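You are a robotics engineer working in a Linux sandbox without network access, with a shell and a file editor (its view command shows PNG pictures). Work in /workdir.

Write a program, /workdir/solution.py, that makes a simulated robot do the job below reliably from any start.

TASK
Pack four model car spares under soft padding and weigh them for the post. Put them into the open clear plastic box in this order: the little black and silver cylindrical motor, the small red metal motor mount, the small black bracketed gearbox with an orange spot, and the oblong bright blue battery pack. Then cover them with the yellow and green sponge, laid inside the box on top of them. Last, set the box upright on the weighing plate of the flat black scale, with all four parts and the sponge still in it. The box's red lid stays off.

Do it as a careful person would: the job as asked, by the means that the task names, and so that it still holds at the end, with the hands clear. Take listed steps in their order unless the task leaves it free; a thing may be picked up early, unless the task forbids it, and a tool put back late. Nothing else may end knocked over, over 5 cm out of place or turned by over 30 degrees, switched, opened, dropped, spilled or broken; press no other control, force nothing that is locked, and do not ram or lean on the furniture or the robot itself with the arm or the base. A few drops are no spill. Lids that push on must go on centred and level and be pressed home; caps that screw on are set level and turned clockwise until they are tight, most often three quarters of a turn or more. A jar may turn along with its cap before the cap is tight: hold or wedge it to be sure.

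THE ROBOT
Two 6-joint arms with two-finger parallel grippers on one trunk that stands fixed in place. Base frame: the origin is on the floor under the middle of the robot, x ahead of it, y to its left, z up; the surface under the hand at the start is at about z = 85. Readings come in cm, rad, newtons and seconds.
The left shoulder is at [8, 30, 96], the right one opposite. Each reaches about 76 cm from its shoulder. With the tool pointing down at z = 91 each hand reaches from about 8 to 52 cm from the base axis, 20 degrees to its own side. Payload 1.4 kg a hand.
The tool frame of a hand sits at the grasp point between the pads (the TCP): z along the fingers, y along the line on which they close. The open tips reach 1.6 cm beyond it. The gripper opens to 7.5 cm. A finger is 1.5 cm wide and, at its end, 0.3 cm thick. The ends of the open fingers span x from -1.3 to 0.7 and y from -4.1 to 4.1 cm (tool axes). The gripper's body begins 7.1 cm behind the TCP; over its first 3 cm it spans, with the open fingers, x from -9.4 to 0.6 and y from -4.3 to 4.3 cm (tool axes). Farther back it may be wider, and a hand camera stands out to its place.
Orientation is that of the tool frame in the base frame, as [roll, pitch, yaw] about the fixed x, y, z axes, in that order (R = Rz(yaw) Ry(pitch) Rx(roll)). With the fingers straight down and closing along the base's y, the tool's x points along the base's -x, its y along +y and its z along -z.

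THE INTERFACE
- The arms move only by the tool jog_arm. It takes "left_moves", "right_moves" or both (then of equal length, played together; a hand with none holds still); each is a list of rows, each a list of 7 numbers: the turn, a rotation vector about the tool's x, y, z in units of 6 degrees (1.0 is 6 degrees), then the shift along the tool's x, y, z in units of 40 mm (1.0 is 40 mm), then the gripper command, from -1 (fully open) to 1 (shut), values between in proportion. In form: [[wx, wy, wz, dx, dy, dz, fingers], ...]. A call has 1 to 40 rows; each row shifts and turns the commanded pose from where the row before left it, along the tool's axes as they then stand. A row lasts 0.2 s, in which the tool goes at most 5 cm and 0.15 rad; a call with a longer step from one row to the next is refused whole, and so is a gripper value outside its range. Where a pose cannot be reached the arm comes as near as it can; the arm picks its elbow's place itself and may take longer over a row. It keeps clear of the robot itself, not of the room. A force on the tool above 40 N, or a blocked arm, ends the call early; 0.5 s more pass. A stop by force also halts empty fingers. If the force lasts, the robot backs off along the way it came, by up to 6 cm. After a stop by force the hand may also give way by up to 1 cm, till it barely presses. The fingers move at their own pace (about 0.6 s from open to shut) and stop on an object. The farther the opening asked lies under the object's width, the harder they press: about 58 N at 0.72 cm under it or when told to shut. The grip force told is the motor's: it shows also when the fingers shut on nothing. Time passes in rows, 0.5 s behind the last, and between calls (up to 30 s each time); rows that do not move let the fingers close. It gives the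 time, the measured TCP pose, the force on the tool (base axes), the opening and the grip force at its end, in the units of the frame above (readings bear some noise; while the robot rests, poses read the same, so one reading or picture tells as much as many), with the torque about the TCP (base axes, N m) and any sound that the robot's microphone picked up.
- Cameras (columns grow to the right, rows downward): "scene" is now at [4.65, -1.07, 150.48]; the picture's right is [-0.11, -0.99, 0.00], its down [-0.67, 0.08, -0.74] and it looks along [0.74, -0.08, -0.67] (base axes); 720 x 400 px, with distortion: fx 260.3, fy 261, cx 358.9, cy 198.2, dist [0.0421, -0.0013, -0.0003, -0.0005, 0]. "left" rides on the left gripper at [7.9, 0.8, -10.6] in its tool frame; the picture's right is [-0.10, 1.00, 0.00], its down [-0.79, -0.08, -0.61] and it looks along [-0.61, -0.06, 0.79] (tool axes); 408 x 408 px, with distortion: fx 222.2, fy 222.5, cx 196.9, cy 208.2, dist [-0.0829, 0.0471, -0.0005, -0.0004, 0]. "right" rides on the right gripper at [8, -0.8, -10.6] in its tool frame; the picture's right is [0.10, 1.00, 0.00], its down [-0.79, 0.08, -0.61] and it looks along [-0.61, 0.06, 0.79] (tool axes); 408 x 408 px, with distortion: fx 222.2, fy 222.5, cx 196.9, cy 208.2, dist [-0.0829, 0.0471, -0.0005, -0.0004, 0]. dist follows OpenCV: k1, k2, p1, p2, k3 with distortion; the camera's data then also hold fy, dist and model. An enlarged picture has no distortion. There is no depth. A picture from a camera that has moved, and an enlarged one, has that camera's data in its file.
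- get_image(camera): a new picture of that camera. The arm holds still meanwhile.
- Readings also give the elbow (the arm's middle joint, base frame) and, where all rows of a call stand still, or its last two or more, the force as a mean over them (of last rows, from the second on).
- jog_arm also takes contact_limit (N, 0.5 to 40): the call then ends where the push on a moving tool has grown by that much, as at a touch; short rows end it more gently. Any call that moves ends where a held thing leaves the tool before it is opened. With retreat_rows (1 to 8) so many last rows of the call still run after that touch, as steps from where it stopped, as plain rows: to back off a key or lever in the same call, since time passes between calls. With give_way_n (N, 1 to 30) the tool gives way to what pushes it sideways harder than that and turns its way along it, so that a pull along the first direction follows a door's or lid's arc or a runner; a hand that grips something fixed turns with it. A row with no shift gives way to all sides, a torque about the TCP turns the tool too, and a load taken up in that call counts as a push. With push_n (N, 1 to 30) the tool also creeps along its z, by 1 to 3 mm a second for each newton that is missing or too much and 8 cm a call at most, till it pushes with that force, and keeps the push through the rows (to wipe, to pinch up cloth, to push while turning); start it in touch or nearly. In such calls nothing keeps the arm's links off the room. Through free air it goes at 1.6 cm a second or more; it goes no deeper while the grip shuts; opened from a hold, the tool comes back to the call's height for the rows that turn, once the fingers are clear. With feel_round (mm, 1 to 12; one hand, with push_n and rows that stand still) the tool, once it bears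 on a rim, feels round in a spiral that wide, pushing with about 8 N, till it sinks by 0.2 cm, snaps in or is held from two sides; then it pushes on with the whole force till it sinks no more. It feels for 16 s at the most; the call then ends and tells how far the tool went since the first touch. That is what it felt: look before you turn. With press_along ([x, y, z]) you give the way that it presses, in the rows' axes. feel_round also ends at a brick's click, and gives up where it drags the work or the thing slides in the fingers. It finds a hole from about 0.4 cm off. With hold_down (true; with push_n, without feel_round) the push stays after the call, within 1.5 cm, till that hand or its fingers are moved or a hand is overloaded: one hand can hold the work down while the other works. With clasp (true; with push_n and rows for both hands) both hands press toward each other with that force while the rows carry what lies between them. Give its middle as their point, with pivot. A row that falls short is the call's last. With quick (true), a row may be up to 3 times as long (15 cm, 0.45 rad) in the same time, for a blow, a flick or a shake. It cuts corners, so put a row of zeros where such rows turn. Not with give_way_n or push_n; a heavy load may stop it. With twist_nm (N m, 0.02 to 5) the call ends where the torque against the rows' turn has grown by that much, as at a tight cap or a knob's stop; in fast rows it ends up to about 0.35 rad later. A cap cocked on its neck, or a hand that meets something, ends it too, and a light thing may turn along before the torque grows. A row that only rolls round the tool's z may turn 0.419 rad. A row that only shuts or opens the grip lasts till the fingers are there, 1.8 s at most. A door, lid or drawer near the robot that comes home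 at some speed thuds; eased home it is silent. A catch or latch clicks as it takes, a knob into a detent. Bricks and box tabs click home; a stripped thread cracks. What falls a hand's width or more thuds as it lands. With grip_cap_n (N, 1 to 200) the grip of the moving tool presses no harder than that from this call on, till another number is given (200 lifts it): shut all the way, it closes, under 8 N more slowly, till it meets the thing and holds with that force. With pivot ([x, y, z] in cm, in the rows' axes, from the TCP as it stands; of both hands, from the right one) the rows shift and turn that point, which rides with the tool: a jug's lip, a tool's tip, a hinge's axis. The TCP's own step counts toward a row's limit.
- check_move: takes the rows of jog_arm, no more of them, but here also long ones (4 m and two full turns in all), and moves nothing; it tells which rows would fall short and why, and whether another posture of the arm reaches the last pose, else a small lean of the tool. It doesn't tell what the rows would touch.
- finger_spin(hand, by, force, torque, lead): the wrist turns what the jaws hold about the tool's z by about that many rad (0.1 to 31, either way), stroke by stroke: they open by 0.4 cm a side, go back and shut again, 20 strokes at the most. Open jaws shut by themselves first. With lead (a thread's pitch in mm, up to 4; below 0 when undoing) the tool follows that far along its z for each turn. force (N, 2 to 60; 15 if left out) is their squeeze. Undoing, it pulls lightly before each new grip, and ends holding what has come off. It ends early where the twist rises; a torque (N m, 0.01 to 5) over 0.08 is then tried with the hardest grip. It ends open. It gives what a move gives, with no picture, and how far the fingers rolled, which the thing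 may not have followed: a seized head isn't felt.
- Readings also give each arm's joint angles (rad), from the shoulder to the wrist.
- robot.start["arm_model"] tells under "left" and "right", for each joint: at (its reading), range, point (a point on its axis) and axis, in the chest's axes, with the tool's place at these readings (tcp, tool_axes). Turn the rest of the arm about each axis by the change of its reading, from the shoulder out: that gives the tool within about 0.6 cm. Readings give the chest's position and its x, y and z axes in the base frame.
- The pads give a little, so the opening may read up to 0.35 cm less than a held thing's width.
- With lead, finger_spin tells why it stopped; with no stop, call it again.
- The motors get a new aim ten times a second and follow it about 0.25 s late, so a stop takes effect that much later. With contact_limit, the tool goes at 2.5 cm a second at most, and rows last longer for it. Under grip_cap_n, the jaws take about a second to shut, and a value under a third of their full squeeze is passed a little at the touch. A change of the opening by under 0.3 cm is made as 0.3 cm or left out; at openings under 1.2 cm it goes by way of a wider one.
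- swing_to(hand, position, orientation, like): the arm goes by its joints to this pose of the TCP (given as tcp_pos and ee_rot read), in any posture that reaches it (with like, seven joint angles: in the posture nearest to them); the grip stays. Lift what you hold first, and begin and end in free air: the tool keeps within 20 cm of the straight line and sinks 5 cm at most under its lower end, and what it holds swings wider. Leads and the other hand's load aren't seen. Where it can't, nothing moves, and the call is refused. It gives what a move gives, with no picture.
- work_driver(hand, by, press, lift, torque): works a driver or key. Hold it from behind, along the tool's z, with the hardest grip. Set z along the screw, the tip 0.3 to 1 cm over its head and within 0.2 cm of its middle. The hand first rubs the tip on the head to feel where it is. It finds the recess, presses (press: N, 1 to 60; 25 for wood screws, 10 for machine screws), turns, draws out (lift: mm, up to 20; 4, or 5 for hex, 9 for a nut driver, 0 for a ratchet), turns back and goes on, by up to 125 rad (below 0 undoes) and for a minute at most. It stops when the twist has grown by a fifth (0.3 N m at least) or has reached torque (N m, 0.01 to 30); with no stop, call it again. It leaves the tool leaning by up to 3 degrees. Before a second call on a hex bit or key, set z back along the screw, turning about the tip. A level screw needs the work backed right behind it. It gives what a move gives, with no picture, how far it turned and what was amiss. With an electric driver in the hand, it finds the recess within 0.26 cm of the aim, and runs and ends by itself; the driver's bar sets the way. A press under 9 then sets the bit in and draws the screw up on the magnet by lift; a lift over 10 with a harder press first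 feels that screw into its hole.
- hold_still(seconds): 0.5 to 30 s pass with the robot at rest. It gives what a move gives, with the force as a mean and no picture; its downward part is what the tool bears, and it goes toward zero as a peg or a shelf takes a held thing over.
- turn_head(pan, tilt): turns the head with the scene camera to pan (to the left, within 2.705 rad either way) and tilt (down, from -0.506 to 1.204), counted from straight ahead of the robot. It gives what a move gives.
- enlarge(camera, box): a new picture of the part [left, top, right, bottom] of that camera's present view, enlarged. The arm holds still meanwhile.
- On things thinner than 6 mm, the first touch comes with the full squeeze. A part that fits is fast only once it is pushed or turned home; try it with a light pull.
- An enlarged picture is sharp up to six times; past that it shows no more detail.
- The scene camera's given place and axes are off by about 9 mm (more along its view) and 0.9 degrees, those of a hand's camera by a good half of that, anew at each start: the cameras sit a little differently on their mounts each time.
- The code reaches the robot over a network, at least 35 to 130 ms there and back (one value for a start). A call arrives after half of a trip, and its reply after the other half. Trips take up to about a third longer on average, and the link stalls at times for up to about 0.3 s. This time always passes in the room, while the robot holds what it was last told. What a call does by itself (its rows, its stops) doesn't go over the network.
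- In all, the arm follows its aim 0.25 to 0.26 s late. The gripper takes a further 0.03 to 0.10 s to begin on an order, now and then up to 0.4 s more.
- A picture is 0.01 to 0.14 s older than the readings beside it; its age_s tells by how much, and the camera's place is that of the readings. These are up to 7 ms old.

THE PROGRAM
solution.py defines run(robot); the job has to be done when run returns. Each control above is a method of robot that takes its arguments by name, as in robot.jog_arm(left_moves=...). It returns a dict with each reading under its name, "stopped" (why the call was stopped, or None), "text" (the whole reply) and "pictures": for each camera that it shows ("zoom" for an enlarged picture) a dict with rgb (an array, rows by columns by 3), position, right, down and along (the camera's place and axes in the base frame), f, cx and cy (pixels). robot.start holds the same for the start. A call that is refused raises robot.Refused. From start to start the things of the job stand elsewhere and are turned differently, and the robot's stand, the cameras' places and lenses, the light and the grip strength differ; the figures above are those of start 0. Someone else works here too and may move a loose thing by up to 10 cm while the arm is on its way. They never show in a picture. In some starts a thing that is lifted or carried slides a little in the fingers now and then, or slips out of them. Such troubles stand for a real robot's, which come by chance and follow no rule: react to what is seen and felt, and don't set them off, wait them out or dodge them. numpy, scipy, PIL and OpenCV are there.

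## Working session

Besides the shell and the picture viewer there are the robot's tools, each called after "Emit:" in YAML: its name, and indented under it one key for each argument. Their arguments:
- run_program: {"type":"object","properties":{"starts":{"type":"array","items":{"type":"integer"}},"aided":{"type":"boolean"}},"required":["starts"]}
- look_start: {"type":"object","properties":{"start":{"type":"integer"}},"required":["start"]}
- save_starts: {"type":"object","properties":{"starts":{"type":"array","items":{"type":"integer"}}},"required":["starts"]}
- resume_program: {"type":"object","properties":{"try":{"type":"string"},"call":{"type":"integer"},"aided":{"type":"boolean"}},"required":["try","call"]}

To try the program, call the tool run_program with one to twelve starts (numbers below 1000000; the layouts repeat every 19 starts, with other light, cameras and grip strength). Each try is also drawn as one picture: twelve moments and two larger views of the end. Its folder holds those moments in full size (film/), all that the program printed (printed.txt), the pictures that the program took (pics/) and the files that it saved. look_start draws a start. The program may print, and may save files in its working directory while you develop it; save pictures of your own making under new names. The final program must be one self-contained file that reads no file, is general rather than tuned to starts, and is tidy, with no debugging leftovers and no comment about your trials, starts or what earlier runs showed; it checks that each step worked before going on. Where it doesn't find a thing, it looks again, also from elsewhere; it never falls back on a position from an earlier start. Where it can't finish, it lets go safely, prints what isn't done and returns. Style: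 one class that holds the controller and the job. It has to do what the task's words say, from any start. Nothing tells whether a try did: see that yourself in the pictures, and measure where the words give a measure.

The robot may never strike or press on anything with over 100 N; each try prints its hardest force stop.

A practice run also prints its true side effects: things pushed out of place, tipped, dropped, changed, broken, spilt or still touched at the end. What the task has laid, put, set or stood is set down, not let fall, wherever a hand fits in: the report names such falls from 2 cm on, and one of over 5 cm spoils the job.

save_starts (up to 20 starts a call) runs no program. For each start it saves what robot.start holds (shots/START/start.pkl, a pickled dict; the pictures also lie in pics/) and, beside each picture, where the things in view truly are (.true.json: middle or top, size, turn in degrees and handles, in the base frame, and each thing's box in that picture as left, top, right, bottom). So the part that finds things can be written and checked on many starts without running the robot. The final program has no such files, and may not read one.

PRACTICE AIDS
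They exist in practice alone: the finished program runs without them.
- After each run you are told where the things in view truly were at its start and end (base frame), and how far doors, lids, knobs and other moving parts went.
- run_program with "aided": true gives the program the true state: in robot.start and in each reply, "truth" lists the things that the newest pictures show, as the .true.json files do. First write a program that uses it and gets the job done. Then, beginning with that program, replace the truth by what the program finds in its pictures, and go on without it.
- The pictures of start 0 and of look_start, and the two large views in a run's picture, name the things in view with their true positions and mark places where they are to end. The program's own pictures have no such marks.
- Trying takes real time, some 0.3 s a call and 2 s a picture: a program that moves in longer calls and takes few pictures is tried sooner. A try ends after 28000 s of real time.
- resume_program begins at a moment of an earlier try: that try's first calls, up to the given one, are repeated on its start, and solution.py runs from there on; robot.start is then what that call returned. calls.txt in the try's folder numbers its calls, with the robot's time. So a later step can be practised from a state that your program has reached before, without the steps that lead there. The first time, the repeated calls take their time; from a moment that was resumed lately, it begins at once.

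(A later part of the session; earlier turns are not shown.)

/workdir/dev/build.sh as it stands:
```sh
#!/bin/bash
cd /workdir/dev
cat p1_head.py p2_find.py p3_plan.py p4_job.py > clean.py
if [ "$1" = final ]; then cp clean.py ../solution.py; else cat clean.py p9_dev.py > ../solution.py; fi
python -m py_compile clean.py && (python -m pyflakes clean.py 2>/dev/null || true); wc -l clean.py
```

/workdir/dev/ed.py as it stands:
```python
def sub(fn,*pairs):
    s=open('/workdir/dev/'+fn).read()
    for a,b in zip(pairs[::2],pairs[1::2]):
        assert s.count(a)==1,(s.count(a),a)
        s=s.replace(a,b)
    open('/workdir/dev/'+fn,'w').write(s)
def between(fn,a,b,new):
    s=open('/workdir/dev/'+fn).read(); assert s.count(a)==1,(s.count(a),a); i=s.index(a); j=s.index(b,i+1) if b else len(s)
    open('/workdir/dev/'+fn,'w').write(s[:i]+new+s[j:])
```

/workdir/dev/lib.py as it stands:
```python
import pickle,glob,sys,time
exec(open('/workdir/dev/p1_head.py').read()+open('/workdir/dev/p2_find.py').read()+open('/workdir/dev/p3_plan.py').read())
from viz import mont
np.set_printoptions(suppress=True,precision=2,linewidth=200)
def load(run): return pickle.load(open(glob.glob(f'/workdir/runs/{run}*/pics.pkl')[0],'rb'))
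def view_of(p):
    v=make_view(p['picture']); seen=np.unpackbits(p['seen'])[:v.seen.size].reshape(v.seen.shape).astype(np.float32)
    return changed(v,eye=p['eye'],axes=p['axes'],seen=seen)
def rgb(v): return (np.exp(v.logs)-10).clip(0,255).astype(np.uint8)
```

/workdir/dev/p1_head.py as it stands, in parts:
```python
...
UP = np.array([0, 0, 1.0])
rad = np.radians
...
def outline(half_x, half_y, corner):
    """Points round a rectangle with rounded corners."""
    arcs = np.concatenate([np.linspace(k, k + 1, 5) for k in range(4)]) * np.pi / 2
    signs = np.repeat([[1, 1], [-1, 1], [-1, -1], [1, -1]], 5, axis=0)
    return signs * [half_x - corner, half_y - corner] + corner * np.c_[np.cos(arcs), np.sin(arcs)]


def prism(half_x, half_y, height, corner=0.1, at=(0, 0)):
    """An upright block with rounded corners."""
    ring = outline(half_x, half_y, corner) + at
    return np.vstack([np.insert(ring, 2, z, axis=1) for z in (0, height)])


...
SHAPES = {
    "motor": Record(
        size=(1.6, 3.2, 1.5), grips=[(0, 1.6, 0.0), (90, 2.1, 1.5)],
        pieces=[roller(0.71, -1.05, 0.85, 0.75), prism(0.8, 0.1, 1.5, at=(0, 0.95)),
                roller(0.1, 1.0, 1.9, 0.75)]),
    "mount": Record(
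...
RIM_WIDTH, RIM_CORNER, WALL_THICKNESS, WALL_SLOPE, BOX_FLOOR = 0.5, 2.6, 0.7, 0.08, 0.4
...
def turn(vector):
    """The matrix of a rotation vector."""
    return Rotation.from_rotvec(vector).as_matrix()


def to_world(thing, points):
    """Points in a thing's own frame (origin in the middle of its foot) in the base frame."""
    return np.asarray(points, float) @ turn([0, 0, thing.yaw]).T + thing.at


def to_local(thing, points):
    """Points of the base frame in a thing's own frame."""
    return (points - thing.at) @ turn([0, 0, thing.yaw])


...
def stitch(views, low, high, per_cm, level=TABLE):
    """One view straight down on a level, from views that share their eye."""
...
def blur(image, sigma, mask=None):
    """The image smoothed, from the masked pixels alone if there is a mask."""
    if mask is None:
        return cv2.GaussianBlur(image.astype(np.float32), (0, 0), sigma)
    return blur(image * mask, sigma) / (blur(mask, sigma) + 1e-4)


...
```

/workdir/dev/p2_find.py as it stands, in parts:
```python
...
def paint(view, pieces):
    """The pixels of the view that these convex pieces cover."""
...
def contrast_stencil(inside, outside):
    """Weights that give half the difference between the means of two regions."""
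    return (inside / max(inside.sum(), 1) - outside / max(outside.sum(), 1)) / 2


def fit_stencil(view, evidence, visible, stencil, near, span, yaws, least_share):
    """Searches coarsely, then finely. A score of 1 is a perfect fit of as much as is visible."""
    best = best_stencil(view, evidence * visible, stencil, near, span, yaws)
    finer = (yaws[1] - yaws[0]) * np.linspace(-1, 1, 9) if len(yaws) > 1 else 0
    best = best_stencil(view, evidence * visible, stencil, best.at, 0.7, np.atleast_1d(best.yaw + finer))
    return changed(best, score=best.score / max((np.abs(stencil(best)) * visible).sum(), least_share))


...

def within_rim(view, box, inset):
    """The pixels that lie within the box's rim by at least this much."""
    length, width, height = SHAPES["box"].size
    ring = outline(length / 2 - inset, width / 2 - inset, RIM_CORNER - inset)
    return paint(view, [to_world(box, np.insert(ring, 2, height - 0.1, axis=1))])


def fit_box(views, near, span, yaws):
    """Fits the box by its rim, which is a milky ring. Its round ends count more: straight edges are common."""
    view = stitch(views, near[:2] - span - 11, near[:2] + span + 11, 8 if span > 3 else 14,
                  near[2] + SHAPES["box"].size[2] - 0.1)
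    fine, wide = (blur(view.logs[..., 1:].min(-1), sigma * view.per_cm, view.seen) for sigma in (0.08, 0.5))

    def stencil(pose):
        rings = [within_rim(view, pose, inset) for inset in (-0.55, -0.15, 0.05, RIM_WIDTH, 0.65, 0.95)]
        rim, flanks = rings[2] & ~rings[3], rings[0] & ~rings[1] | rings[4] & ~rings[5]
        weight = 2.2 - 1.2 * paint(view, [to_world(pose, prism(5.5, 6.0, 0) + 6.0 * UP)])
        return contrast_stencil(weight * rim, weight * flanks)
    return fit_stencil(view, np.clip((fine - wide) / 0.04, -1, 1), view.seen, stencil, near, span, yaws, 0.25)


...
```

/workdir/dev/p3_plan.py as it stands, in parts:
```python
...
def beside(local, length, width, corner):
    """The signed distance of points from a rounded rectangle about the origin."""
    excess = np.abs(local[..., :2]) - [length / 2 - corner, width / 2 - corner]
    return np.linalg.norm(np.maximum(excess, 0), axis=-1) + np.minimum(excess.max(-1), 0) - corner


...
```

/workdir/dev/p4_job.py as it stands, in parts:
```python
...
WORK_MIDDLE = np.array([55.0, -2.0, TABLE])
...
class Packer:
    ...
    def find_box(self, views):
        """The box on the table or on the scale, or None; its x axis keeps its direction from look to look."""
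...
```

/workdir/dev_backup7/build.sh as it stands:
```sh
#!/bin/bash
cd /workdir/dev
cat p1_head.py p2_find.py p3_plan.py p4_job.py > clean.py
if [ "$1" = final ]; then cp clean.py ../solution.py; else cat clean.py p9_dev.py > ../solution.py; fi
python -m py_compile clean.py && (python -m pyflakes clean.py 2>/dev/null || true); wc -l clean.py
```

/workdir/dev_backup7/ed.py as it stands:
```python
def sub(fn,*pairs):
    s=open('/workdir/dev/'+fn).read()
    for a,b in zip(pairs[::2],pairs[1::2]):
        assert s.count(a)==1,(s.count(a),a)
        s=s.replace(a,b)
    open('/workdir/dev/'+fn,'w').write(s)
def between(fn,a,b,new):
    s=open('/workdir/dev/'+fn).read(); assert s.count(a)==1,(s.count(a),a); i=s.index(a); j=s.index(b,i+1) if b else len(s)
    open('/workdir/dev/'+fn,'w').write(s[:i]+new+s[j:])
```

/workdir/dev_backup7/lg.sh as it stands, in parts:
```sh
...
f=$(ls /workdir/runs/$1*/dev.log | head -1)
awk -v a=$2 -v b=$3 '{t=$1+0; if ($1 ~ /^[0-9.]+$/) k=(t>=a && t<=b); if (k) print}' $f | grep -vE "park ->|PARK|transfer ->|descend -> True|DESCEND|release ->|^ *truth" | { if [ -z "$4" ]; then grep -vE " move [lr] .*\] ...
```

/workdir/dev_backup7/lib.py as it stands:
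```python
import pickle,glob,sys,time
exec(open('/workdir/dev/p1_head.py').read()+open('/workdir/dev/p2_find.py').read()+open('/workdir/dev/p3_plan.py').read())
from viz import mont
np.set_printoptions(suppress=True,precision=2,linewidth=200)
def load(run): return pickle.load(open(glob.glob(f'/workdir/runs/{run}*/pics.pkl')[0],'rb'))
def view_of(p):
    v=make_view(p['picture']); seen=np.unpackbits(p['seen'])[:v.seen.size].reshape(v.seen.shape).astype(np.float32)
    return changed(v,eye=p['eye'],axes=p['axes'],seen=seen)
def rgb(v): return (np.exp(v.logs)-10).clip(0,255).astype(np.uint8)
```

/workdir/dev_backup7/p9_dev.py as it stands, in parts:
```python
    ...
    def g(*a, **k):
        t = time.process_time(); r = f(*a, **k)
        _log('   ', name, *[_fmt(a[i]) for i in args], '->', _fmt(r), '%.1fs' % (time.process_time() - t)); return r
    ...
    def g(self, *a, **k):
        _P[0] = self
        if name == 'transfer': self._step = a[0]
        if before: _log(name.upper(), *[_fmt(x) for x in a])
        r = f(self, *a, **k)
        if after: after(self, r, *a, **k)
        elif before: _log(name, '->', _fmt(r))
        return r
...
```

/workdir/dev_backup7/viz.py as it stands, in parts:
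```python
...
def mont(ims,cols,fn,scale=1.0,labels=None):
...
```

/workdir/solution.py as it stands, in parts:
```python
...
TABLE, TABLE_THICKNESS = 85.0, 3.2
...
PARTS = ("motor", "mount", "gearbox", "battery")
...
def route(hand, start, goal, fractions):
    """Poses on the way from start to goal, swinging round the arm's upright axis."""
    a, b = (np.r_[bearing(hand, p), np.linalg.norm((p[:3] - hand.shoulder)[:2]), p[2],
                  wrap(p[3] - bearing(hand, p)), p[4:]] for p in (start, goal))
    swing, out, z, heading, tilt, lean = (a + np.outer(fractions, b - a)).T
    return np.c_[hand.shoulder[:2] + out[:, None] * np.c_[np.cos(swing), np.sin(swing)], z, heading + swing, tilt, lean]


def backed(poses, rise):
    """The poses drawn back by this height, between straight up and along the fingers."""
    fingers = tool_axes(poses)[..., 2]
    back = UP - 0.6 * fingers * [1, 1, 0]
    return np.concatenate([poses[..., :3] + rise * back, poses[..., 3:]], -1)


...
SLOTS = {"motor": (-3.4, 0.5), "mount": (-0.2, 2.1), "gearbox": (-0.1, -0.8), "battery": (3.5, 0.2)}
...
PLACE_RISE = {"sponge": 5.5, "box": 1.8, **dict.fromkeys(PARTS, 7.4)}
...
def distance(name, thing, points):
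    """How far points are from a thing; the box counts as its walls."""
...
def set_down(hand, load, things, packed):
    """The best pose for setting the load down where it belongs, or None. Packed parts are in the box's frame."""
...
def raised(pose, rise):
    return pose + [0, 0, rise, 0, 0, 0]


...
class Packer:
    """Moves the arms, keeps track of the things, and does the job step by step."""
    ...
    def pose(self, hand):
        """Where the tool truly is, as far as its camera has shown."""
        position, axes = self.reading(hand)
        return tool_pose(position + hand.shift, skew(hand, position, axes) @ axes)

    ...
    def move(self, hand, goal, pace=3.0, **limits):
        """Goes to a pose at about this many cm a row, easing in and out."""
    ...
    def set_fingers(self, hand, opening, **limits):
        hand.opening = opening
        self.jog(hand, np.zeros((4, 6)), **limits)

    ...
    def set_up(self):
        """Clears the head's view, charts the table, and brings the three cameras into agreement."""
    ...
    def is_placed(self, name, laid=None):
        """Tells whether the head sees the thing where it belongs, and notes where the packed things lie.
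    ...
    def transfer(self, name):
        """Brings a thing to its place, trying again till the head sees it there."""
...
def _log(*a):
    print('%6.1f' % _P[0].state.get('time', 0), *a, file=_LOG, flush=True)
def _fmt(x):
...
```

```bash
cd /workdir/dev; python3 - <<'E'
from ed import *
sub('p2_find.py','''def within_rim(view, box, inset):
    """The pixels that lie within the box's rim by at least this much."""''','''def within_rim(view, box, inset, slope=(0, 0)):
    """The pixels that lie within the box's rim by at least this much. The rim may rise along the box's x and y."""''',
'np.insert(ring, 2, height - 0.1, axis=1))])','np.c_[ring, height - 0.1 + ring @ slope])])',
'def fit_box(views, near, span, yaws):','def fit_box(views, near, span, yaws, slope=(0, 0)):',
'within_rim(view, pose, inset) for inset in','within_rim(view, pose, inset, slope) for inset in')
E
cat > p9w.py <<'E'

# experiment: drop the box on the scale's edge
_DROP = [None]
_aim2 = Packer.aim_at_scale
def _dropping(self, hand):
    if _DROP[0] is None: return _aim2(self, hand)
    place = set_down(hand, hand.load, self.things, self.packed)
    self.move(hand, route(hand, self.pose(hand), backed(place.pose, PLACE_RISE['box']), [_DROP[0]])[0], 1.3)
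    _DROP[0] = None
    _log('DROP', _fmt(self.pose(hand)))
    self.set_fingers(hand, 3.0); self.move(hand, raised(self.pose(hand), 4), 1.5); self.set_fingers(hand, 0.0)
    return None
Packer.aim_at_scale = _dropping
def _run(self):
    self.set_up()
    self.packed = {k: Record(at=np.r_[SLOTS[k], .4], yaw=0.) for k in PARTS}
    self.is_placed('sponge')
    _DROP[0] = FRACTION
    try:
        for s in ('box', 'sponge', 'box'): self.transfer(s)
    except RuntimeError as e: print(e)
Packer.run = _run
E
for r in 026_start283 026_start274 026_start299 025_start267; do t=$(grep "TRANSFER box" ../runs/$r/dev.log | head -1 | awk '{print $1}'); echo $r $t $(awk -v t=$t '$2+0>=t-0.05' ../runs/$r/calls.txt | head -1); done; ./build.sh; (echo "FRACTION = 0.33"; cat p9w.py) >> ../solution.py
```

```text
026_start283 312.5 179 312.5 s jog_arm
026_start274 311.8 176 311.8 s jog_arm
026_start299 504.7 240 504.7 s jog_arm
025_start267 312.4 180 312.4 s jog_arm
1565 clean.py
```

Emit:
resume_program:
  try: "026_start283"
  call: 179
  aided: true

```text
start 283: the program ran to its end; ended at 416 s after 71 calls; force stops 0; side effects: none; picture: runs/027_start283/film.png
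truly, at the start (base frame, cm): brushless motor middle [46.4, 8.4, 85.8], turned -74.0 degrees; food box middle [43.5, -6.7, 88.0], turned 90.0 degrees; motor mount middle [53.2, 6.7, 85.5], turned 178.0 degrees; small bracketed gearbox middle [63.1, 12.4, 85.6], turned 101.0 degrees; small battery pack middle [41.9, 16.9, 85.5], turned -99.0 degrees; sponge middle [52.3, -27.2, 86.6]; scale pan top [59.2, -5.0, 86.8], turned 90.0 degrees; scale middle [61.0, -5.0, 85.9], turned 90.0 degrees; scale tare button middle [69.6, 0.5, 86.9], slid to -0.0 (shut 0.0, open 0.2); front right wheel middle [73.1, -58.0, 96.6], turned to -0.0 degrees (shut 0.0, open 360.0); light kit lead middle [74.3, -58.5, 85.9], turned -90.0 degrees
truly, at the end (base frame, cm): brushless motor middle [58.7, -1.4, 88.0], turned -79.0 degrees; food box middle [60.8, -5.3, 89.8], turned 87.0 degrees; small bracketed gearbox middle [58.6, -4.9, 87.8], turned 91.0 degrees; small battery pack middle [59.4, -9.3, 87.7], turned -16.0 degrees; sponge middle [60.6, -5.8, 90.1]; scale pan top [59.2, -5.0, 86.8], turned 90.0 degrees
truly, parts that move: scale tare button slides from 0 (shut) to 2 (open) mm: -0 at the start, -0 to -0 on the way, -0 at the end; front right wheel turns from 0 (shut) to 360 (open) degrees: -0 at the start, -0 to -0 on the way, -0 at the end; throttle stick turns from 0 (shut) to 25 (open) degrees: 0 at the start, 0 to 0 on the way, 0 at the end; front left wheel turns from 0 (shut) to 360 (open) degrees: -0 at the start, -0 to -0 on the way, -0 at the end; battery strap turns from 0 (shut) to 180 (open) degrees: 180 at the start, 180 to 180 on the way, 180 at the end; rear right wheel turns from 0 (shut) to 360 (open) degrees: -0 at the start, -0 to -0 on the way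, -0 at the end; radio power switch slides from 0 (shut) to 10 (open) mm: 0 at the start, 0 to 0 on the way, 0 at the end; steering stick turns from 0 (shut) to 25 (open) degrees: -0 at the start, -0 to -0 on the way, -0 at the end
```

Emit:
resume_program:
  try: "026_start299"
  call: 240
  aided: true

```text
start 299: the program ran to its end; ended at 621 s after 68 calls; force stops 0; side effects: none; picture: runs/028_start299/film.png
truly, at the start (base frame, cm): brushless motor middle [43.3, 12.7, 85.8], turned 22.0 degrees; food box middle [54.7, -9.1, 88.0], turned -53.0 degrees; motor mount middle [53.9, 22.7, 85.5], turned -35.0 degrees; small bracketed gearbox middle [47.1, 8.3, 85.6], turned 28.0 degrees; small battery pack middle [47.7, 16.3, 85.5], turned -166.0 degrees; sponge middle [76.7, -24.9, 86.6]; scale pan top [66.6, 3.0, 86.8], turned 135.0 degrees; pickup body shell middle [69.6, 35.0, 88.8], turned -45.0 degrees; scale middle [67.9, 4.2, 85.9], turned 135.0 degrees
truly, at the end (base frame, cm): brushless motor middle [64.1, 1.8, 88.0], turned 113.0 degrees; food box middle [66.9, 2.9, 89.8], turned 25.0 degrees; motor mount middle [66.4, 4.4, 87.7], turned -52.0 degrees; sponge middle [67.3, 3.3, 90.1]; scale pan top [66.6, 3.0, 86.8], turned 135.0 degrees
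truly, parts that move: throttle stick turns from 0 (shut) to 25 (open) degrees: 0 at the start, 0 to 0 on the way, 0 at the end; radio power switch slides from 0 (shut) to 10 (open) mm: 0 at the start, 0 to 0 on the way, 0 at the end; front right wheel turns from 0 (shut) to 360 (open) degrees: -0 at the start, -0 to -0 on the way, -0 at the end; scale tare button slides from 0 (shut) to 2 (open) mm: -0 at the start, -0 to -0 on the way, -0 at the end; steering stick turns from 0 (shut) to 25 (open) degrees: -0 at the start, -0 to -0 on the way, -0 at the end
```

```bash
cd /workdir/dev; for r in 027 028; do awk '/DROP/{k=1} k' ../runs/$r*/dev.log | grep -E "DROP|fit_box|survey|truth|PICK|refit|fingers 0|is_placed|descend" | sed -E 's/ +/ /g; s/truth.*(spo.*box[^)]*\)).*/truth \1/' | cut -c1-150 | head -24; done; python3 - <<'E'
from lib import *
ims=[]
for r in ('027','028'):
    P=load(r); Z=[p for p in P if p['tag']=='zoom100']; ims+=[z['picture']['rgb'][80:400,230:630] for z in Z[-2:]]
mont(ims,4,'/tmp/a.png',0.9,['']*4)
E
```

```text
 364.5 DROP [47.06 -13.95 95.01 | -4 31 5]
 369.3 fingers 0.0 {} -> w0.00 grip 35.2 pose [47.50 -13.63 99.44 | -4 32 7] F [-2. -1. -1.] 
 374.1 fit_box 1.50 -> (45.54,-6.62,85.0 y-91 s0.49) 0.1s
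 374.1 fit_box 32 -> (47.00,-6.75,85.0 y-92 s0.58) 0.5s
 374.1 fit_box 1.00 -> (47.00,-6.75,85.0 y-90 s0.59) 0.1s
 374.1 survey box:(47.00,-6.75,85.0 y-90 s0.59) scale:(60.84,-5.28,85.0 y0 s0.97) 
 truth spo(45.90,-7.10,89.10 y0) box(46.20,-6.50,88.90 y89)
 374.1 is_placed -> False
 374.1 PICK box <cost 0.2 [46.52 -14.43 90.35 | -3 30 5] right>
 381.6 fit_box 2.50 -> (45.57,-6.68,85.0 y-90 s0.39) 0.0s
 381.6 refit box OK
 389.0 descend -> True
 390.6 fingers 0.0 {'grip_cap_n': 200.0} -> w0.61 grip 51.0 pose [45.19 -14.31 90.35 | -4 30 6] F [-1. -0. 2.] 
 401.2 descend -> True
 414.9 fit_box 1.50 -> (44.93,-7.32,85.0 y-83 s0.11) 0.1s
 414.9 fit_box 32 -> (62.50,-5.62,85.0 y-93 s0.68) 0.5s
 414.9 fit_box 1.00 -> (60.67,-5.46,86.8 y-92 s0.71) 0.1s
 414.9 survey box:(60.67,-5.46,86.8 y-92 s0.71) scale:(61.09,-5.28,85.0 y0 s0.97) 
 truth spo(60.60,-5.80,90.10 y0) box(60.80,-5.30,89.80 y87)
 414.9 is_placed -> True
 414.9 is_placed -> True
 414.9 is_placed -> True
 567.7 DROP [44.63 5.37 94.80 | -78 51 8]
 572.4 fingers 0.0 {} -> w0.00 grip 44.7 pose [45.30 5.10 98.67 | -79 51 9] F [ 1. 1. -2.] 
 578.6 fit_box 1.50 -> (47.98,6.32,85.0 y-158 s0.22) 0.1s
 578.6 fit_box 32 -> (51.25,7.50,85.0 y-161 s0.56) 0.7s
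 578.6 fit_box 1.00 -> (51.18,7.50,85.0 y-161 s0.58) 0.1s
 578.6 survey box:(51.18,7.50,85.0 y-161 s0.58) scale:(67.94,4.24,85.0 y45 s0.97) 
 truth spo(51.50,7.90,88.30 y0) box(51.00,7.60,88.00 y20)
 578.6 is_placed -> False
 578.6 PICK box <cost 1.0 [43.79 5.38 90.12 | -76 50 7] left>
 588.1 fit_box 2.50 -> (51.32,7.36,85.0 y-161 s0.52) 0.0s
 588.1 refit box OK
 594.9 descend -> True
 596.5 fingers 0.0 {'grip_cap_n': 200.0} -> w0.66 grip 57.6 pose [43.98 5.11 90.17 | -76 50 7] F [-1. 1. 2.] 
 606.7 descend -> False
 620.5 fit_box 1.50 -> (51.32,7.64,85.0 y-167 s0.13) 0.1s
 620.5 fit_box 32 -> (68.88,3.00,85.0 y-154 s0.50) 0.4s
 620.5 fit_box 1.00 -> (66.88,2.84,86.8 y-154 s0.56) 0.1s
 620.5 survey box:(66.88,2.84,86.8 y-154 s0.56) scale:(67.94,4.24,85.0 y45 s0.97) 
 truth spo(67.30,3.30,90.10 y0) box(66.90,2.90,89.80 y25)
 620.5 is_placed -> True
 620.5 is_placed -> True
 620.5 is_placed -> True
```

View /tmp/a.png

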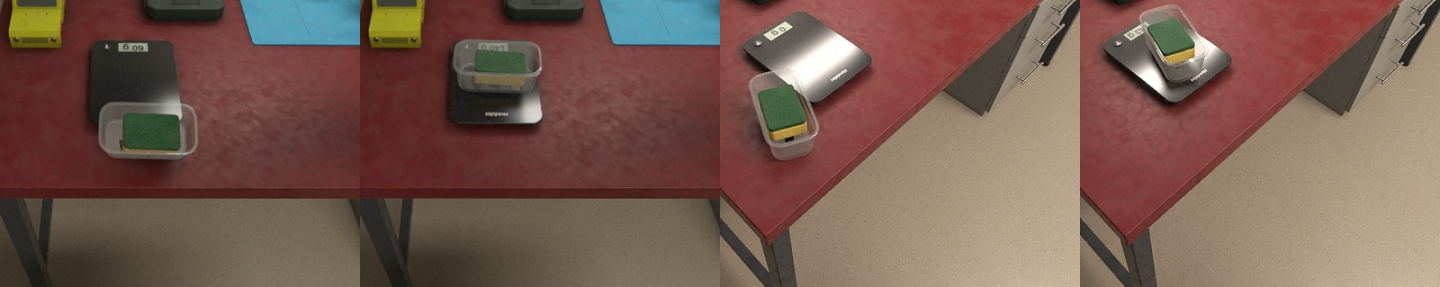

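```bash
cd /workdir/dev; cat > t42.py <<'E'
from lib import *
ims=[]
for run,idx in (('022_start204',(25,32,57,91)),('027',None),('025_start280',(-1,))):
    P=load(run); idx=idx or [[i for i,p in enumerate(P) if p['tag']=='zoom100'][-2]]
    for i in idx:
        while P[i]['tag']!='zoom100': i-=1
        p=P[i]; v=view_of(p); t=p['truth']['food box']; sc=p['things']['scale']
        o=''
        for sl in ((0,0),(0,.24),(0,-.24),(.12,0),(-.12,0)):
            t0=time.time(); f=fit_box([v],sc.at+0.9*UP*any(sl),18,rad(np.arange(-88,91,4)),sl)
            o+=' %s y%.0f %.2f |'%(f.at[:2].round(1),np.degrees(f.yaw),f.score)
        print(run,i,t['centre'],t['yaw'],o,'%.1fs'%(time.time()-t0))
        if run[:3]=='022': ims.append(p['picture']['rgb'][80:400,230:630])
mont(ims,4,'/tmp/a.png',0.8,['']*4)
E
python3 t42.py
```

```text
022_start204 25 [54.2, 5.4, 89.3] 56.0  [64.3  0. ] y46 0.28 | [52.6  8.5] y-16 0.27 | [53.9  5. ] y64 0.26 | [59.6 -1. ] y-48 0.26 | [58.8 -0.3] y-41 0.34 | 0.3s
022_start204 32 [55.0, 5.9, 89.6] 60.0  [53.8 -3. ] y-11 0.24 | [53.3 -4.8] y-45 0.24 | [63.3  5.9] y32 0.26 | [63.5  4. ] y46 0.24 | [62.8  9.3] y46 0.25 | 0.4s
022_start204 57 [53.5, 6.2, 89.3] 86.0  [52.2  6.2] y84 0.45 | [52.6  6.1] y-92 0.36 | [52.3  6.1] y83 0.51 | [55.5  2.5] y-3 0.29 | [54.1  2.6] y-2 0.32 | 0.3s
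022_start204 91 [44.4, 6.8, 88.9] 155.0  [59.3  0.2] y-48 0.30 | [58.8  5. ] y45 0.29 | [61.2  5.6] y45 0.23 | [59.7  5. ] y48 0.25 | [58.8 -0.3] y-40 0.37 | 0.3s
027 10 [46.2, -6.5, 88.9] 89.0  [47.  -6.8] y88 0.58 | [45.5 -6.5] y-91 0.58 | [45.5 -6.5] y89 0.59 | [57.5 -8.2] y-2 0.31 | [46.2 -6.4] y83 0.39 | 0.3s
025_start280 -2 [66.8, 2.5, 89.8] -97.0  [69.3  2.6] y83 0.54 | [69.5  2.5] y83 0.46 | [66.8  2.6] y84 0.48 | [63.2  1. ] y-1 0.30 | [68.3  2.9] y74 0.40 | 0.3s
```

View /tmp/a.png

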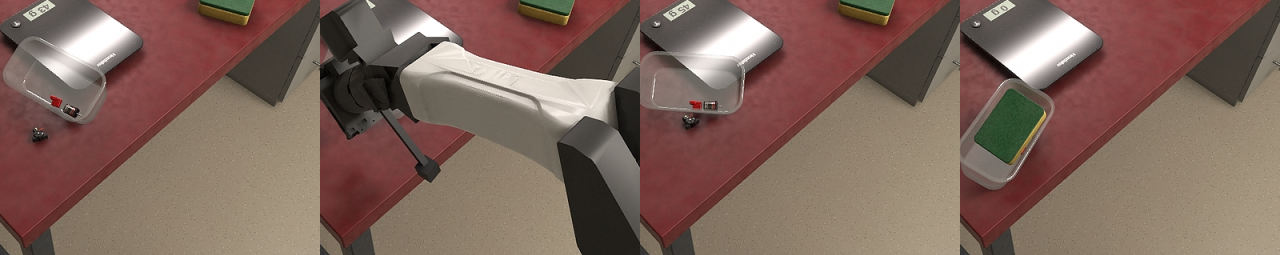

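```bash
cd /workdir/dev; python3 - <<'E'
from ed import *
sub('p2_find.py','''def within_rim(view, box, inset, slope=(0, 0)):
    """The pixels that lie within the box's rim by at least this much. The rim may rise along the box's x and y."""''','''def within_rim(view, box, inset):
    """The pixels that lie within the box's rim by at least this much."""''',
'np.c_[ring, height - 0.1 + ring @ slope])])','np.insert(ring, 2, height - 0.1, axis=1))])',
'def fit_box(views, near, span, yaws, slope=(0, 0)):','def fit_box(views, near, span, yaws):',
'within_rim(view, pose, inset, slope) for inset in','within_rim(view, pose, inset) for inset in')
E
./build.sh; (echo "FRACTION = 0.52"; cat p9w.py) >> ../solution.py
```

```text
1565 clean.py
```

Emit:
resume_program:
  try: "026_start283"
  call: 179
  aided: true

```text
start 283: the program ran to its end; ended at 424 s after 70 calls; force stops 0; side effects: none; picture: runs/029_start283/film.png
truly, at the start (base frame, cm): brushless motor middle [46.4, 8.4, 85.8], turned -74.0 degrees; food box middle [43.5, -6.7, 88.0], turned 90.0 degrees; motor mount middle [53.2, 6.7, 85.5], turned 178.0 degrees; small bracketed gearbox middle [63.1, 12.4, 85.6], turned 101.0 degrees; small battery pack middle [41.9, 16.9, 85.5], turned -99.0 degrees; sponge middle [52.3, -27.2, 86.6]; scale pan top [59.2, -5.0, 86.8], turned 90.0 degrees; scale middle [61.0, -5.0, 85.9], turned 90.0 degrees; scale tare button middle [69.6, 0.5, 86.9], slid to -0.0 (shut 0.0, open 0.2); front right wheel middle [73.1, -58.0, 96.6], turned to -0.0 degrees (shut 0.0, open 360.0); light kit lead middle [74.3, -58.5, 85.9], turned -90.0 degrees
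truly, at the end (base frame, cm): brushless motor middle [59.5, -1.5, 88.0], turned -92.0 degrees; food box middle [59.4, -4.9, 89.8], turned 90.0 degrees; sponge middle [59.3, -6.1, 90.1]; scale pan top [59.2, -5.0, 86.8], turned 90.0 degrees
truly, parts that move: scale tare button slides from 0 (shut) to 2 (open) mm: -0 at the start, -0 to -0 on the way, -0 at the end; front right wheel turns from 0 (shut) to 360 (open) degrees: -0 at the start, -0 to -0 on the way, -0 at the end; throttle stick turns from 0 (shut) to 25 (open) degrees: 0 at the start, 0 to 0 on the way, 0 at the end; radio power switch slides from 0 (shut) to 10 (open) mm: 0 at the start, 0 to 0 on the way, 0 at the end; steering tie rod turns from 0 (shut) to 30 (open) degrees: -0 at the start, -0 to -0 on the way, -0 at the end; battery strap turns from 0 (shut) to 180 (open) degrees: 180 at the start, 180 to 180 on the way, 180 at the end; front left wheel turns from 0 (shut) to 360 (open) degrees: -0 at the start, -0 to -0 on the way, -0 at the end; steering stick turns from 0 (shut) to 25 (open) degrees: -0 at the start, -0 to -0 on the way, -0 at the end
```

Emit:
resume_program:
  try: "026_start299"
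  call: 240
  aided: true

```text
start 299: the program ran to its end; ended at 979 s after 176 calls; force stops 0; side effects: food box was let fall 3 cm into its place; picture: runs/030_start299/film.png
truly, at the start (base frame, cm): brushless motor middle [43.3, 12.7, 85.8], turned 22.0 degrees; food box middle [54.7, -9.1, 88.0], turned -53.0 degrees; motor mount middle [53.9, 22.7, 85.5], turned -35.0 degrees; small bracketed gearbox middle [47.1, 8.3, 85.6], turned 28.0 degrees; small battery pack middle [47.7, 16.3, 85.5], turned -166.0 degrees; sponge middle [76.7, -24.9, 86.6]; scale pan top [66.6, 3.0, 86.8], turned 135.0 degrees; pickup body shell middle [69.6, 35.0, 88.8], turned -45.0 degrees; scale middle [67.9, 4.2, 85.9], turned 135.0 degrees
truly, at the end (base frame, cm): brushless motor middle [50.5, 7.6, 86.5], turned 113.0 degrees; food box middle [54.7, 7.0, 89.2], turned 21.0 degrees; motor mount middle [53.9, 8.8, 86.6], turned -60.0 degrees; small battery pack middle [57.4, 9.2, 87.1], turned -179.0 degrees; sponge middle [55.1, 7.4, 89.4]; scale pan top [66.6, 3.0, 86.8], turned 135.0 degrees
truly, parts that move: scale tare button slides from 0 (shut) to 2 (open) mm: -0 at the start, -0 to -0 on the way, -0 at the end; throttle stick turns from 0 (shut) to 25 (open) degrees: 0 at the start, 0 to 0 on the way, 0 at the end; radio power switch slides from 0 (shut) to 10 (open) mm: 0 at the start, 0 to 0 on the way, 0 at the end; steering stick turns from 0 (shut) to 25 (open) degrees: -0 at the start, -0 to -0 on the way, -0 at the end
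the box could not be brought to its place
```

```bash
cd /workdir/dev; for r in 029 030; do awk '/DROP/{k=1} k' ../runs/$r*/dev.log | grep -E "DROP|survey|truth|PICK|refit|fingers 0|is_placed|descend" | sed -E 's/ +/ /g; s/truth.*(spo.*box[^)]*\)).*/truth \1/' | cut -c1-150 | head -24; done
```

```text
 369.9 DROP [50.02 -13.35 95.27 | -4 31 6]
 374.7 fingers 0.0 {} -> w0.00 grip 39.1 pose [50.45 -13.11 99.46 | -4 32 7] F [-3. -0. -3.] 
 379.6 survey box:(50.26,-5.99,86.8 y-91 s0.70) scale:(60.83,-5.28,85.0 y0 s0.97) 
 truth spo(50.20,-7.00,90.10 y0) box(50.20,-5.90,89.80 y89)
 379.6 is_placed -> False
 379.6 PICK box <cost 0.2 [49.64 -13.66 92.15 | -4 30 5] right>
 388.6 refit box OK
 398.5 descend -> True
 400.1 fingers 0.0 {'grip_cap_n': 200.0} -> w0.68 grip 50.9 pose [49.73 -13.59 92.17 | -4 30 5] F [-0. 0. 2.] 
 409.1 descend -> True
 422.3 survey box:(59.34,-5.09,86.8 y-90 s0.62) scale:(60.83,-5.03,85.0 y2 s0.94) 
 truth spo(59.30,-6.10,90.10 y0) box(59.40,-4.90,89.80 y90)
 422.3 is_placed -> True
 422.3 is_placed -> True
 422.3 is_placed -> True
 570.1 DROP [48.75 3.87 95.50 | -78 51 9]
 574.9 fingers 0.0 {} -> w0.00 grip 43.9 pose [49.32 3.65 99.08 | -78 51 10] F [ 0. -0. -2.] 
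 581.1 survey scale:(67.69,4.37,85.0 y46 s0.83) 
 truth spo(55.10,7.40,89.40 y0) box(54.70,7.00,89.20 y21)
 581.1 is_placed -> False
 581.1 survey scale:(67.69,4.37,85.0 y46 s0.83) 
 truth spo(55.10,7.40,89.40 y0) box(54.70,7.00,89.20 y21)
 646.0 is_placed -> False
 646.0 PICK box <cost 5.0 [46.55 32.02 90.04 | 52 55 -8] left>
 653.2 refit box MOVED
 657.9 survey scale:(67.69,4.24,85.0 y45 s0.83) 
 truth spo(55.10,7.40,89.40 y0) box(54.70,7.00,89.20 y21)
 657.9 is_placed -> False
 657.9 survey scale:(67.69,4.24,85.0 y45 s0.83) 
 truth spo(55.10,7.40,89.40 y0) box(54.70,7.00,89.20 y21)
 724.1 is_placed -> False
 724.1 PICK box <cost 4.8 [46.49 31.90 90.04 | 52 55 -8] left>
 733.3 refit box MOVED
 744.3 descend -> True
 745.9 fingers 0.0 {'grip_cap_n': 200.0} -> w0.00 grip 44.9 pose [46.53 31.95 90.12 | 51 55 -8] F [-0. -1. 1.] 
 754.2 survey scale:(67.69,4.37,85.0 y46 s0.83) 
 truth spo(55.10,7.40,89.40 y0) box(54.70,7.00,89.20 y21)
 754.2 is_placed -> False
 754.2 survey scale:(67.69,4.37,85.0 y46 s0.83) 
```

```bash
cd /workdir/dev; cat > t43.py <<'E'
from lib import *
def rim(view,box,inset,tip):
    ring=np.insert(outline(8.1-inset,4.5-inset,RIM_CORNER-inset),2,0,axis=1)
    return paint(view,[to_world(box,ring@turn([*tip,0]).T+6.0*UP)])
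def fit(views,near,span,yaws,tip):
    view = stitch(views, near[:2] - span - 11, near[:2] + span + 11, 8 if span > 3 else 14, near[2] + 6.0)
    fine, wide = (blur(view.logs[..., 1:].min(-1), sigma * view.per_cm, view.seen) for sigma in (0.08, 0.5))
    def stencil(pose):
        rings = [rim(view, pose, inset,tip) for inset in (-0.55, -0.15, 0.05, RIM_WIDTH, 0.65, 0.95)]
        r, flanks = rings[2] & ~rings[3], rings[0] & ~rings[1] | rings[4] & ~rings[5]
        weight = 2.2 - 1.2 * paint(view, [to_world(pose, prism(5.5, 6.0, 0) + 6.0 * UP)])
        return contrast_stencil(weight * r, weight * flanks)
    return fit_stencil(view, np.clip((fine - wide) / 0.04, -1, 1), view.seen, stencil, near, span, yaws, 0.25)
ims=[]
for run,idx in (('030',(-1,)),('022_start204',(25,57)),('027',(10,))):
    P=load(run)
    for i in idx:
        while P[i]['tag']!='zoom100': i-=1
        p=P[i]; v=view_of(p); t=p['truth']['food box']; print(run,i,t['centre'],t['yaw'],{k:t[k] for k in t if k not in('centre','yaw','name','box')})
        near=np.array([*t['centre'][:2],86.1]); R=[]
        for a in (-21,-14,-7,0,7,14,21):
            row=[fit([v],near,3.1,rad(t['yaw']+np.arange(-8,9,4)),rad([a,b])) for b in (-14,-10,-7,-3.5,0,3.5,7,10,14)]
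            print(a,np.array([f.score for f in row])); R+=row
        b=max(R,key=lambda f:f.score); print(b.at,np.degrees(b.yaw))
        if run=='030': ims.append(p['picture']['rgb'][100:360,150:500])
mont(ims,4,'/tmp/a.png',1.5,['']*4)
E
python3 t43.py
```

```text
030 -6 [54.7, 7.0, 89.2] 21.0 {'size': [16.2, 9.0, 6.1], 'tilt': 14, 'foot_top_z': [84.5, 94.0]}
-21 [0.44 0.38 0.42 0.52 0.35 0.33 0.35 0.29 0.33]
-14 [0.5  0.4  0.52 0.59 0.46 0.37 0.53 0.47 0.36]
-7 [0.48 0.36 0.48 0.5  0.46 0.34 0.46 0.45 0.32]
0 [0.38 0.27 0.35 0.36 0.33 0.31 0.34 0.25 0.25]
7 [0.3  0.27 0.29 0.31 0.3  0.31 0.27 0.27 0.26]
14 [0.24 0.24 0.29 0.29 0.24 0.3  0.29 0.25 0.24]
21 [0.3  0.35 0.35 0.35 0.34 0.29 0.28 0.29 0.29]
[54.33  7.38 86.1 ] 20.999999999999993
022_start204 25 [54.2, 5.4, 89.3] 56.0 {'size': [16.2, 9.0, 6.1], 'tilt': 25, 'foot_top_z': [84.6, 93.9]}
-21 [0.33 0.34 0.42 0.5  0.45 0.55 0.37 0.33 0.34]
-14 [0.35 0.35 0.46 0.44 0.43 0.47 0.33 0.28 0.26]
-7 [0.29 0.33 0.36 0.3  0.29 0.29 0.27 0.27 0.24]
0 [0.25 0.24 0.28 0.29 0.27 0.24 0.23 0.25 0.22]
7 [0.29 0.27 0.24 0.23 0.21 0.21 0.23 0.19 0.2 ]
14 [0.29 0.24 0.22 0.21 0.25 0.22 0.25 0.17 0.16]
21 [0.23 0.18 0.21 0.23 0.23 0.21 0.15 0.18 0.16]
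[53.33  5.78 86.1 ] 54.0
022_start204 57 [53.5, 6.2, 89.3] 86.0 {'size': [16.2, 9.0, 6.1], 'tilt': 27, 'foot_top_z': [84.6, 94.1]}
-21 [0.42 0.38 0.36 0.4  0.5  0.57 0.49 0.35 0.31]
-14 [0.3  0.3  0.32 0.39 0.47 0.43 0.33 0.31 0.27]
-7 [0.3  0.27 0.24 0.33 0.34 0.42 0.42 0.4  0.28]
0 [0.22 0.27 0.27 0.31 0.34 0.38 0.34 0.3  0.23]
7 [0.36 0.32 0.34 0.33 0.3  0.32 0.29 0.29 0.22]
14 [0.27 0.27 0.25 0.28 0.32 0.29 0.29 0.28 0.23]
21 [0.29 0.25 0.25 0.25 0.25 0.27 0.28 0.26 0.22]
[52.25  6.08 86.1 ] 81.99999999999999
027 10 [46.2, -6.5, 88.9] 89.0 {'size': [16.2, 9.0, 6.1], 'tilt': 16, 'foot_top_z': [84.8, 93.1]}
-21 [0.44 0.67 0.73 0.66 0.54 0.5  0.5  0.55 0.59]
-14 [0.44 0.54 0.68 0.68 0.61 0.57 0.56 0.57 0.51]
-7 [0.37 0.43 0.51 0.59 0.58 0.55 0.53 0.48 0.37]
0 [0.31 0.38 0.37 0.43 0.45 0.42 0.41 0.39 0.37]
7 [0.28 0.38 0.39 0.39 0.41 0.41 0.38 0.33 0.3 ]
14 [0.26 0.36 0.39 0.35 0.38 0.37 0.34 0.34 0.34]
21 [0.3  0.37 0.38 0.33 0.34 0.34 0.31 0.33 0.34]
[45.08 -6.75 86.1 ] 94.0
```

View /tmp/a.png

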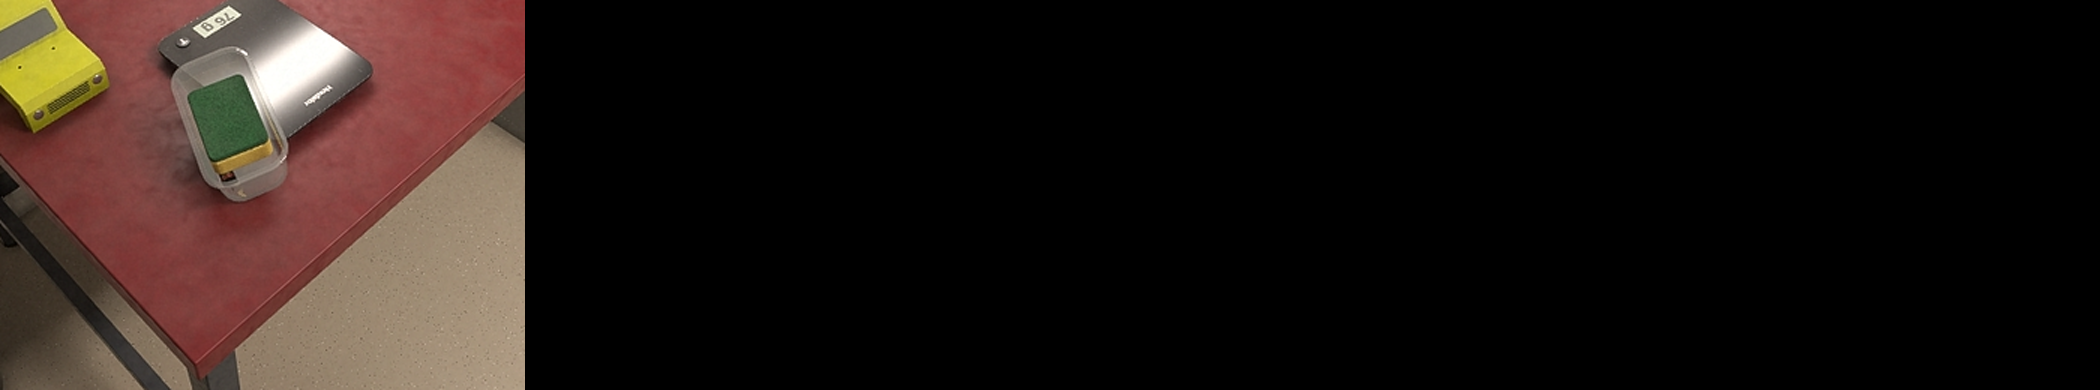

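```bash
cd /workdir/dev; awk '/DROP/{k=1} k' ../runs/030*/dev.log | grep -E "fit_box|pic .*look" | sed -E 's/ +/ /g; s/,85.0//; s/ [0-9.]+s$//' | head -30 | awk '{printf "%s | ", substr($0,7)}'
```

```text
 fit_box 1.50 -> (48.34,6.54 y-167 s0.13) |  fit_box 32 -> (53.00,6.38 y-155 s0.31) |  fit_box 1.50 -> (54.00,-3.50 y-98 s0.07) |  fit_box 32 -> (62.38,28.88 y-139 s0.30) |  pic 12 lookl |  fit_box 1.50 -> (52.86,-4.14 y-98 s0.00) |  fit_box 32 -> (49.88,17.50 y-46 s0.25) |  pic 13 lookr |  fit_box 1.50 -> (56.14,-3.93 y-89 s0.10) |  fit_box 32 -> (45.25,-21.75 y-135 s0.29) |  pic 14 lookl |  fit_box 1.50 -> (52.86,-4.14 y-98 s0.00) |  fit_box 32 -> (52.25,22.62 y-47 s0.32) |  pic 15 lookr |  fit_box 1.50 -> (57.00,-0.36 y-93 s0.12) |  fit_box 32 -> (60.88,-17.25 y-61 s0.18) |  pic 16 lookl |  fit_box 1.50 -> (52.86,-4.14 y-98 s0.00) |  fit_box 32 -> (52.38,27.00 y-45 s0.56) |  fit_box 1.00 -> (52.30,26.93 y-45 s0.52) |  pic 17 lookl |  fit_box 2.50 -> (54.52,27.93 y-45 s0.11) |  fit_box 1.50 -> (52.80,27.21 y-48 s0.13) |  fit_box 32 -> (56.00,7.50 y20 s0.32) |  fit_box 1.50 -> (53.93,-3.64 y-97 s0.07) |  fit_box 32 -> (53.00,6.38 y-155 s0.31) |  pic 20 lookl |  fit_box 1.50 -> (52.86,-4.14 y-98 s0.00) |  fit_box 32 -> (49.12,22.00 y-134 s0.22) |  pic 21 lookr | 
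```

```bash
cd /workdir/dev; python3 - <<'E'
from ed import *
between('p2_find.py','def within_rim','def blobs','''def within_rim(view, box, inset, tip=(0, 0)):
    """The pixels that lie within the box's rim by at least this much. The box may be tipped about its x and y."""
    length, width, height = SHAPES["box"].size
    ring = outline(length / 2 - inset, width / 2 - inset, RIM_CORNER - inset) @ turn([*tip, 0]).T[:2]
    return paint(view, [to_world(box, ring + (height - 0.1) * UP)])


def fit_box(views, near, span, yaws, tip=(0, 0)):
    """Fits the box by its rim, which is a milky ring. Its round ends count more: straight edges are common."""
    per_cm, least_share = (8, 0.7) if span > 3 else (14, 0.25)
    view = stitch(views, near[:2] - span - 11, near[:2] + span + 11, per_cm, near[2] + SHAPES["box"].size[2] - 0.1)
    fine, wide = (blur(view.logs[..., 1:].min(-1), sigma * per_cm, view.seen) for sigma in (0.08, 0.5))

    def stencil(pose):
        rings = [within_rim(view, pose, inset, tip) for inset in (-0.55, -0.15, 0.05, RIM_WIDTH, 0.65, 0.95)]
        rim, flanks = rings[2] & ~rings[3], rings[0] & ~rings[1] | rings[4] & ~rings[5]
        weight = 2.2 - 1.2 * paint(view, [to_world(pose, prism(5.5, 6.0, 0) + 6.0 * UP)])
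        return contrast_stencil(weight * rim, weight * flanks)
    return fit_stencil(view, np.clip((fine - wide) / 0.04, -1, 1), view.seen, stencil, near, span, yaws, least_share)


def fit_tipped_box(views, scale, yaws):
    """Fits a box that lies aslant on the scale's edge."""
    tips = rad(list(product((-18, 0, 18), (-8, -4, 0, 4, 8))))
    return max((fit_box(views, scale.at + UP, 18, yaws, tip) for tip in tips), key=lambda fit: fit.score)


''')
E
cat > t44.py <<'E'
from lib import *
import multiprocessing as mp
def job(a):
    run,i=a; p=load(run)[i]; v=view_of(p); t=p['truth']['food box']; sc=p['things'].get('scale')
    if not sc: return
    tr=Record(at=np.array([*t['centre'][:2],85 if t['centre'][2]<89.5 else 86.8]),yaw=rad(t['yaw']))
    true=fit_box([v],tr.at,1.5,tr.yaw+rad([-4,0,4]))
    if true.score>0.55: return
    yaws=rad(np.arange(-88,91,4)); g=fit_box([v],np.array([55,-2,85.]),32,yaws); f=fit_tipped_box([v],sc,yaws)
    return run,i,t.get('tilt'),round(true.score,2),round(float(g.score),2),round(float(f.score),2),round(float(np.linalg.norm(f.at[:2]-tr.at[:2])),1),round(float(beside(to_local(sc,f.at),22,17,2)),1)
if __name__=='__main__':
    jobs=[]
    for d in sorted(glob.glob('/workdir/runs/0[23]*/pics.pkl')):
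        run=d.split('/')[-2]
        P=pickle.load(open(d,'rb'))
        J=[(run,i) for i,p in enumerate(P) if p['tag']=='zoom100' and i>7 and 'food box' in p['truth'] and 'eye' in p]
        jobs+=J[::4] if run in('022_start204','030_start299') else J
    cv2.setNumThreads(1)
    with mp.Pool(2) as pool: R=[r for r in pool.map(job,jobs,8) if r]
    for r in sorted(R,key=lambda r:max(r[3:5])-r[5])[:26]: print(*r)
    print(len(R))
E
time python3 t44.py
```

```text
030_start299 43 14 0.32 0.32 0.6 0.4 3.1
030_start299 10 14 0.32 0.32 0.59 0.4 3.1
030_start299 27 14 0.32 0.32 0.59 0.4 3.1
022_start204 27 25 0.25 0.3 0.49 0.9 2.9
023_start223 25 0 0.5 0.42 0.55 0.9 5.3
023_start223 29 0 0.5 0.43 0.55 0.9 5.3
023_start223 17 0 0.53 0.45 0.58 0.7 5.3
022_start204 39 40 0.18 0.3 0.34 7.1 -2.5
023_start223 31 0 0.48 0.41 0.52 0.9 5.5
023_start223 35 0 0.48 0.41 0.52 0.9 5.4
020_start90 52 16 0.39 0.38 0.43 1.3 3.4
023_start223 21 0 0.53 0.45 0.57 0.9 5.3
022_start204 51 40 0.19 0.31 0.34 7.1 -2.5
022_start204 97 15 0.28 0.3 0.33 16.2 -2.3
022_start204 108 15 0.28 0.3 0.33 16.0 -1.5
022_start204 132 15 0.28 0.31 0.34 16.2 -2.2
022_start204 119 15 0.28 0.31 0.33 16.2 -2.2
020_start109 47 0 0.49 0.54 0.55 1.0 -7.5
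025_start280 50 0 0.49 0.53 0.54 1.3 -7.5
026_start299 43 0 0.54 0.52 0.55 0.8 -8.1
022_start200 45 0 0.52 0.53 0.53 1.1 -7.4
023_start219 41 0 0.53 0.59 0.59 0.9 -7.9
023_start261 46 0 0.49 0.55 0.55 0.7 -7.5
021_start128 45 0 0.42 0.5 0.49 1.0 -8.0
023_start223 39 0 0.51 0.42 0.5 0.8 5.9
023_start223 41 0 0.51 0.41 0.5 0.8 5.9
44
real	2m45.785s
user	4m31.548s
sys	0m4.822s
```

```bash
cd /workdir/dev; python3 - <<'E'
from ed import *
between('p4_job.py','    def find_box(self, views):','        level, height = TABLE + on_scale','''    def find_box(self, views):
        """The box on the table, on the scale or aslant on its edge, or None. Its x axis keeps its direction."""
        old, scale = self.things.get("box", Record(at=WORK_MIDDLE, yaw=rad(-90))), self.things.get("scale")
        box, yaws = fit_box(views, old.at, 1.5, old.yaw + rad([-4, 0, 4])), old.yaw + rad(np.arange(-88, 91, 4))
        if box.score < 0.6:
            other = fit_box(views, WORK_MIDDLE, 32, yaws)
            box = other if other.score > box.score + 0.05 * (box.score > 0.4) else box
        if box.score < 0.45 and scale:
            other = fit_tipped_box(views, scale, yaws)
            if other.score > max(box.score + 0.1, 0.45):
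                return other
        if box.score < 0.4:
            return None
        on_scale = bool(scale) and distance("scale", scale, box.at * [1, 1, 0]) < 0
''')
E
./build.sh; (echo "FRACTION = 0.52"; cat p9w.py) >> ../solution.py
```

```text
1575 clean.py
```

Emit:
resume_program:
  try: "026_start299"
  call: 240
  aided: true

```text
start 299: the program ran to its end; ended at 690 s after 103 calls; force stops 0; side effects: none; picture: runs/031_start299/film.png
truly, at the start (base frame, cm): brushless motor middle [43.3, 12.7, 85.8], turned 22.0 degrees; food box middle [54.7, -9.1, 88.0], turned -53.0 degrees; motor mount middle [53.9, 22.7, 85.5], turned -35.0 degrees; small bracketed gearbox middle [47.1, 8.3, 85.6], turned 28.0 degrees; small battery pack middle [47.7, 16.3, 85.5], turned -166.0 degrees; sponge middle [76.7, -24.9, 86.6]; scale pan top [66.6, 3.0, 86.8], turned 135.0 degrees; pickup body shell middle [69.6, 35.0, 88.8], turned -45.0 degrees; scale middle [67.9, 4.2, 85.9], turned 135.0 degrees
truly, at the end (base frame, cm): brushless motor middle [63.3, 2.4, 88.0], turned 113.0 degrees; food box middle [66.6, 3.4, 89.8], turned 31.0 degrees; motor mount middle [65.1, 5.5, 87.7], turned -43.0 degrees; small bracketed gearbox middle [66.4, 4.2, 87.8], turned 85.0 degrees; small battery pack middle [68.8, 6.9, 87.7], turned -161.0 degrees; sponge middle [66.8, 3.3, 90.0]; scale pan top [66.6, 3.0, 86.8], turned 135.0 degrees
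truly, parts that move: scale tare button slides from 0 (shut) to 2 (open) mm: -0 at the start, -0 to -0 on the way, -0 at the end; throttle stick turns from 0 (shut) to 25 (open) degrees: 0 at the start, 0 to 0 on the way, 0 at the end; radio power switch slides from 0 (shut) to 10 (open) mm: 0 at the start, 0 to 0 on the way, 0 at the end; steering stick turns from 0 (shut) to 25 (open) degrees: -0 at the start, -0 to -0 on the way, -0 at the end
```

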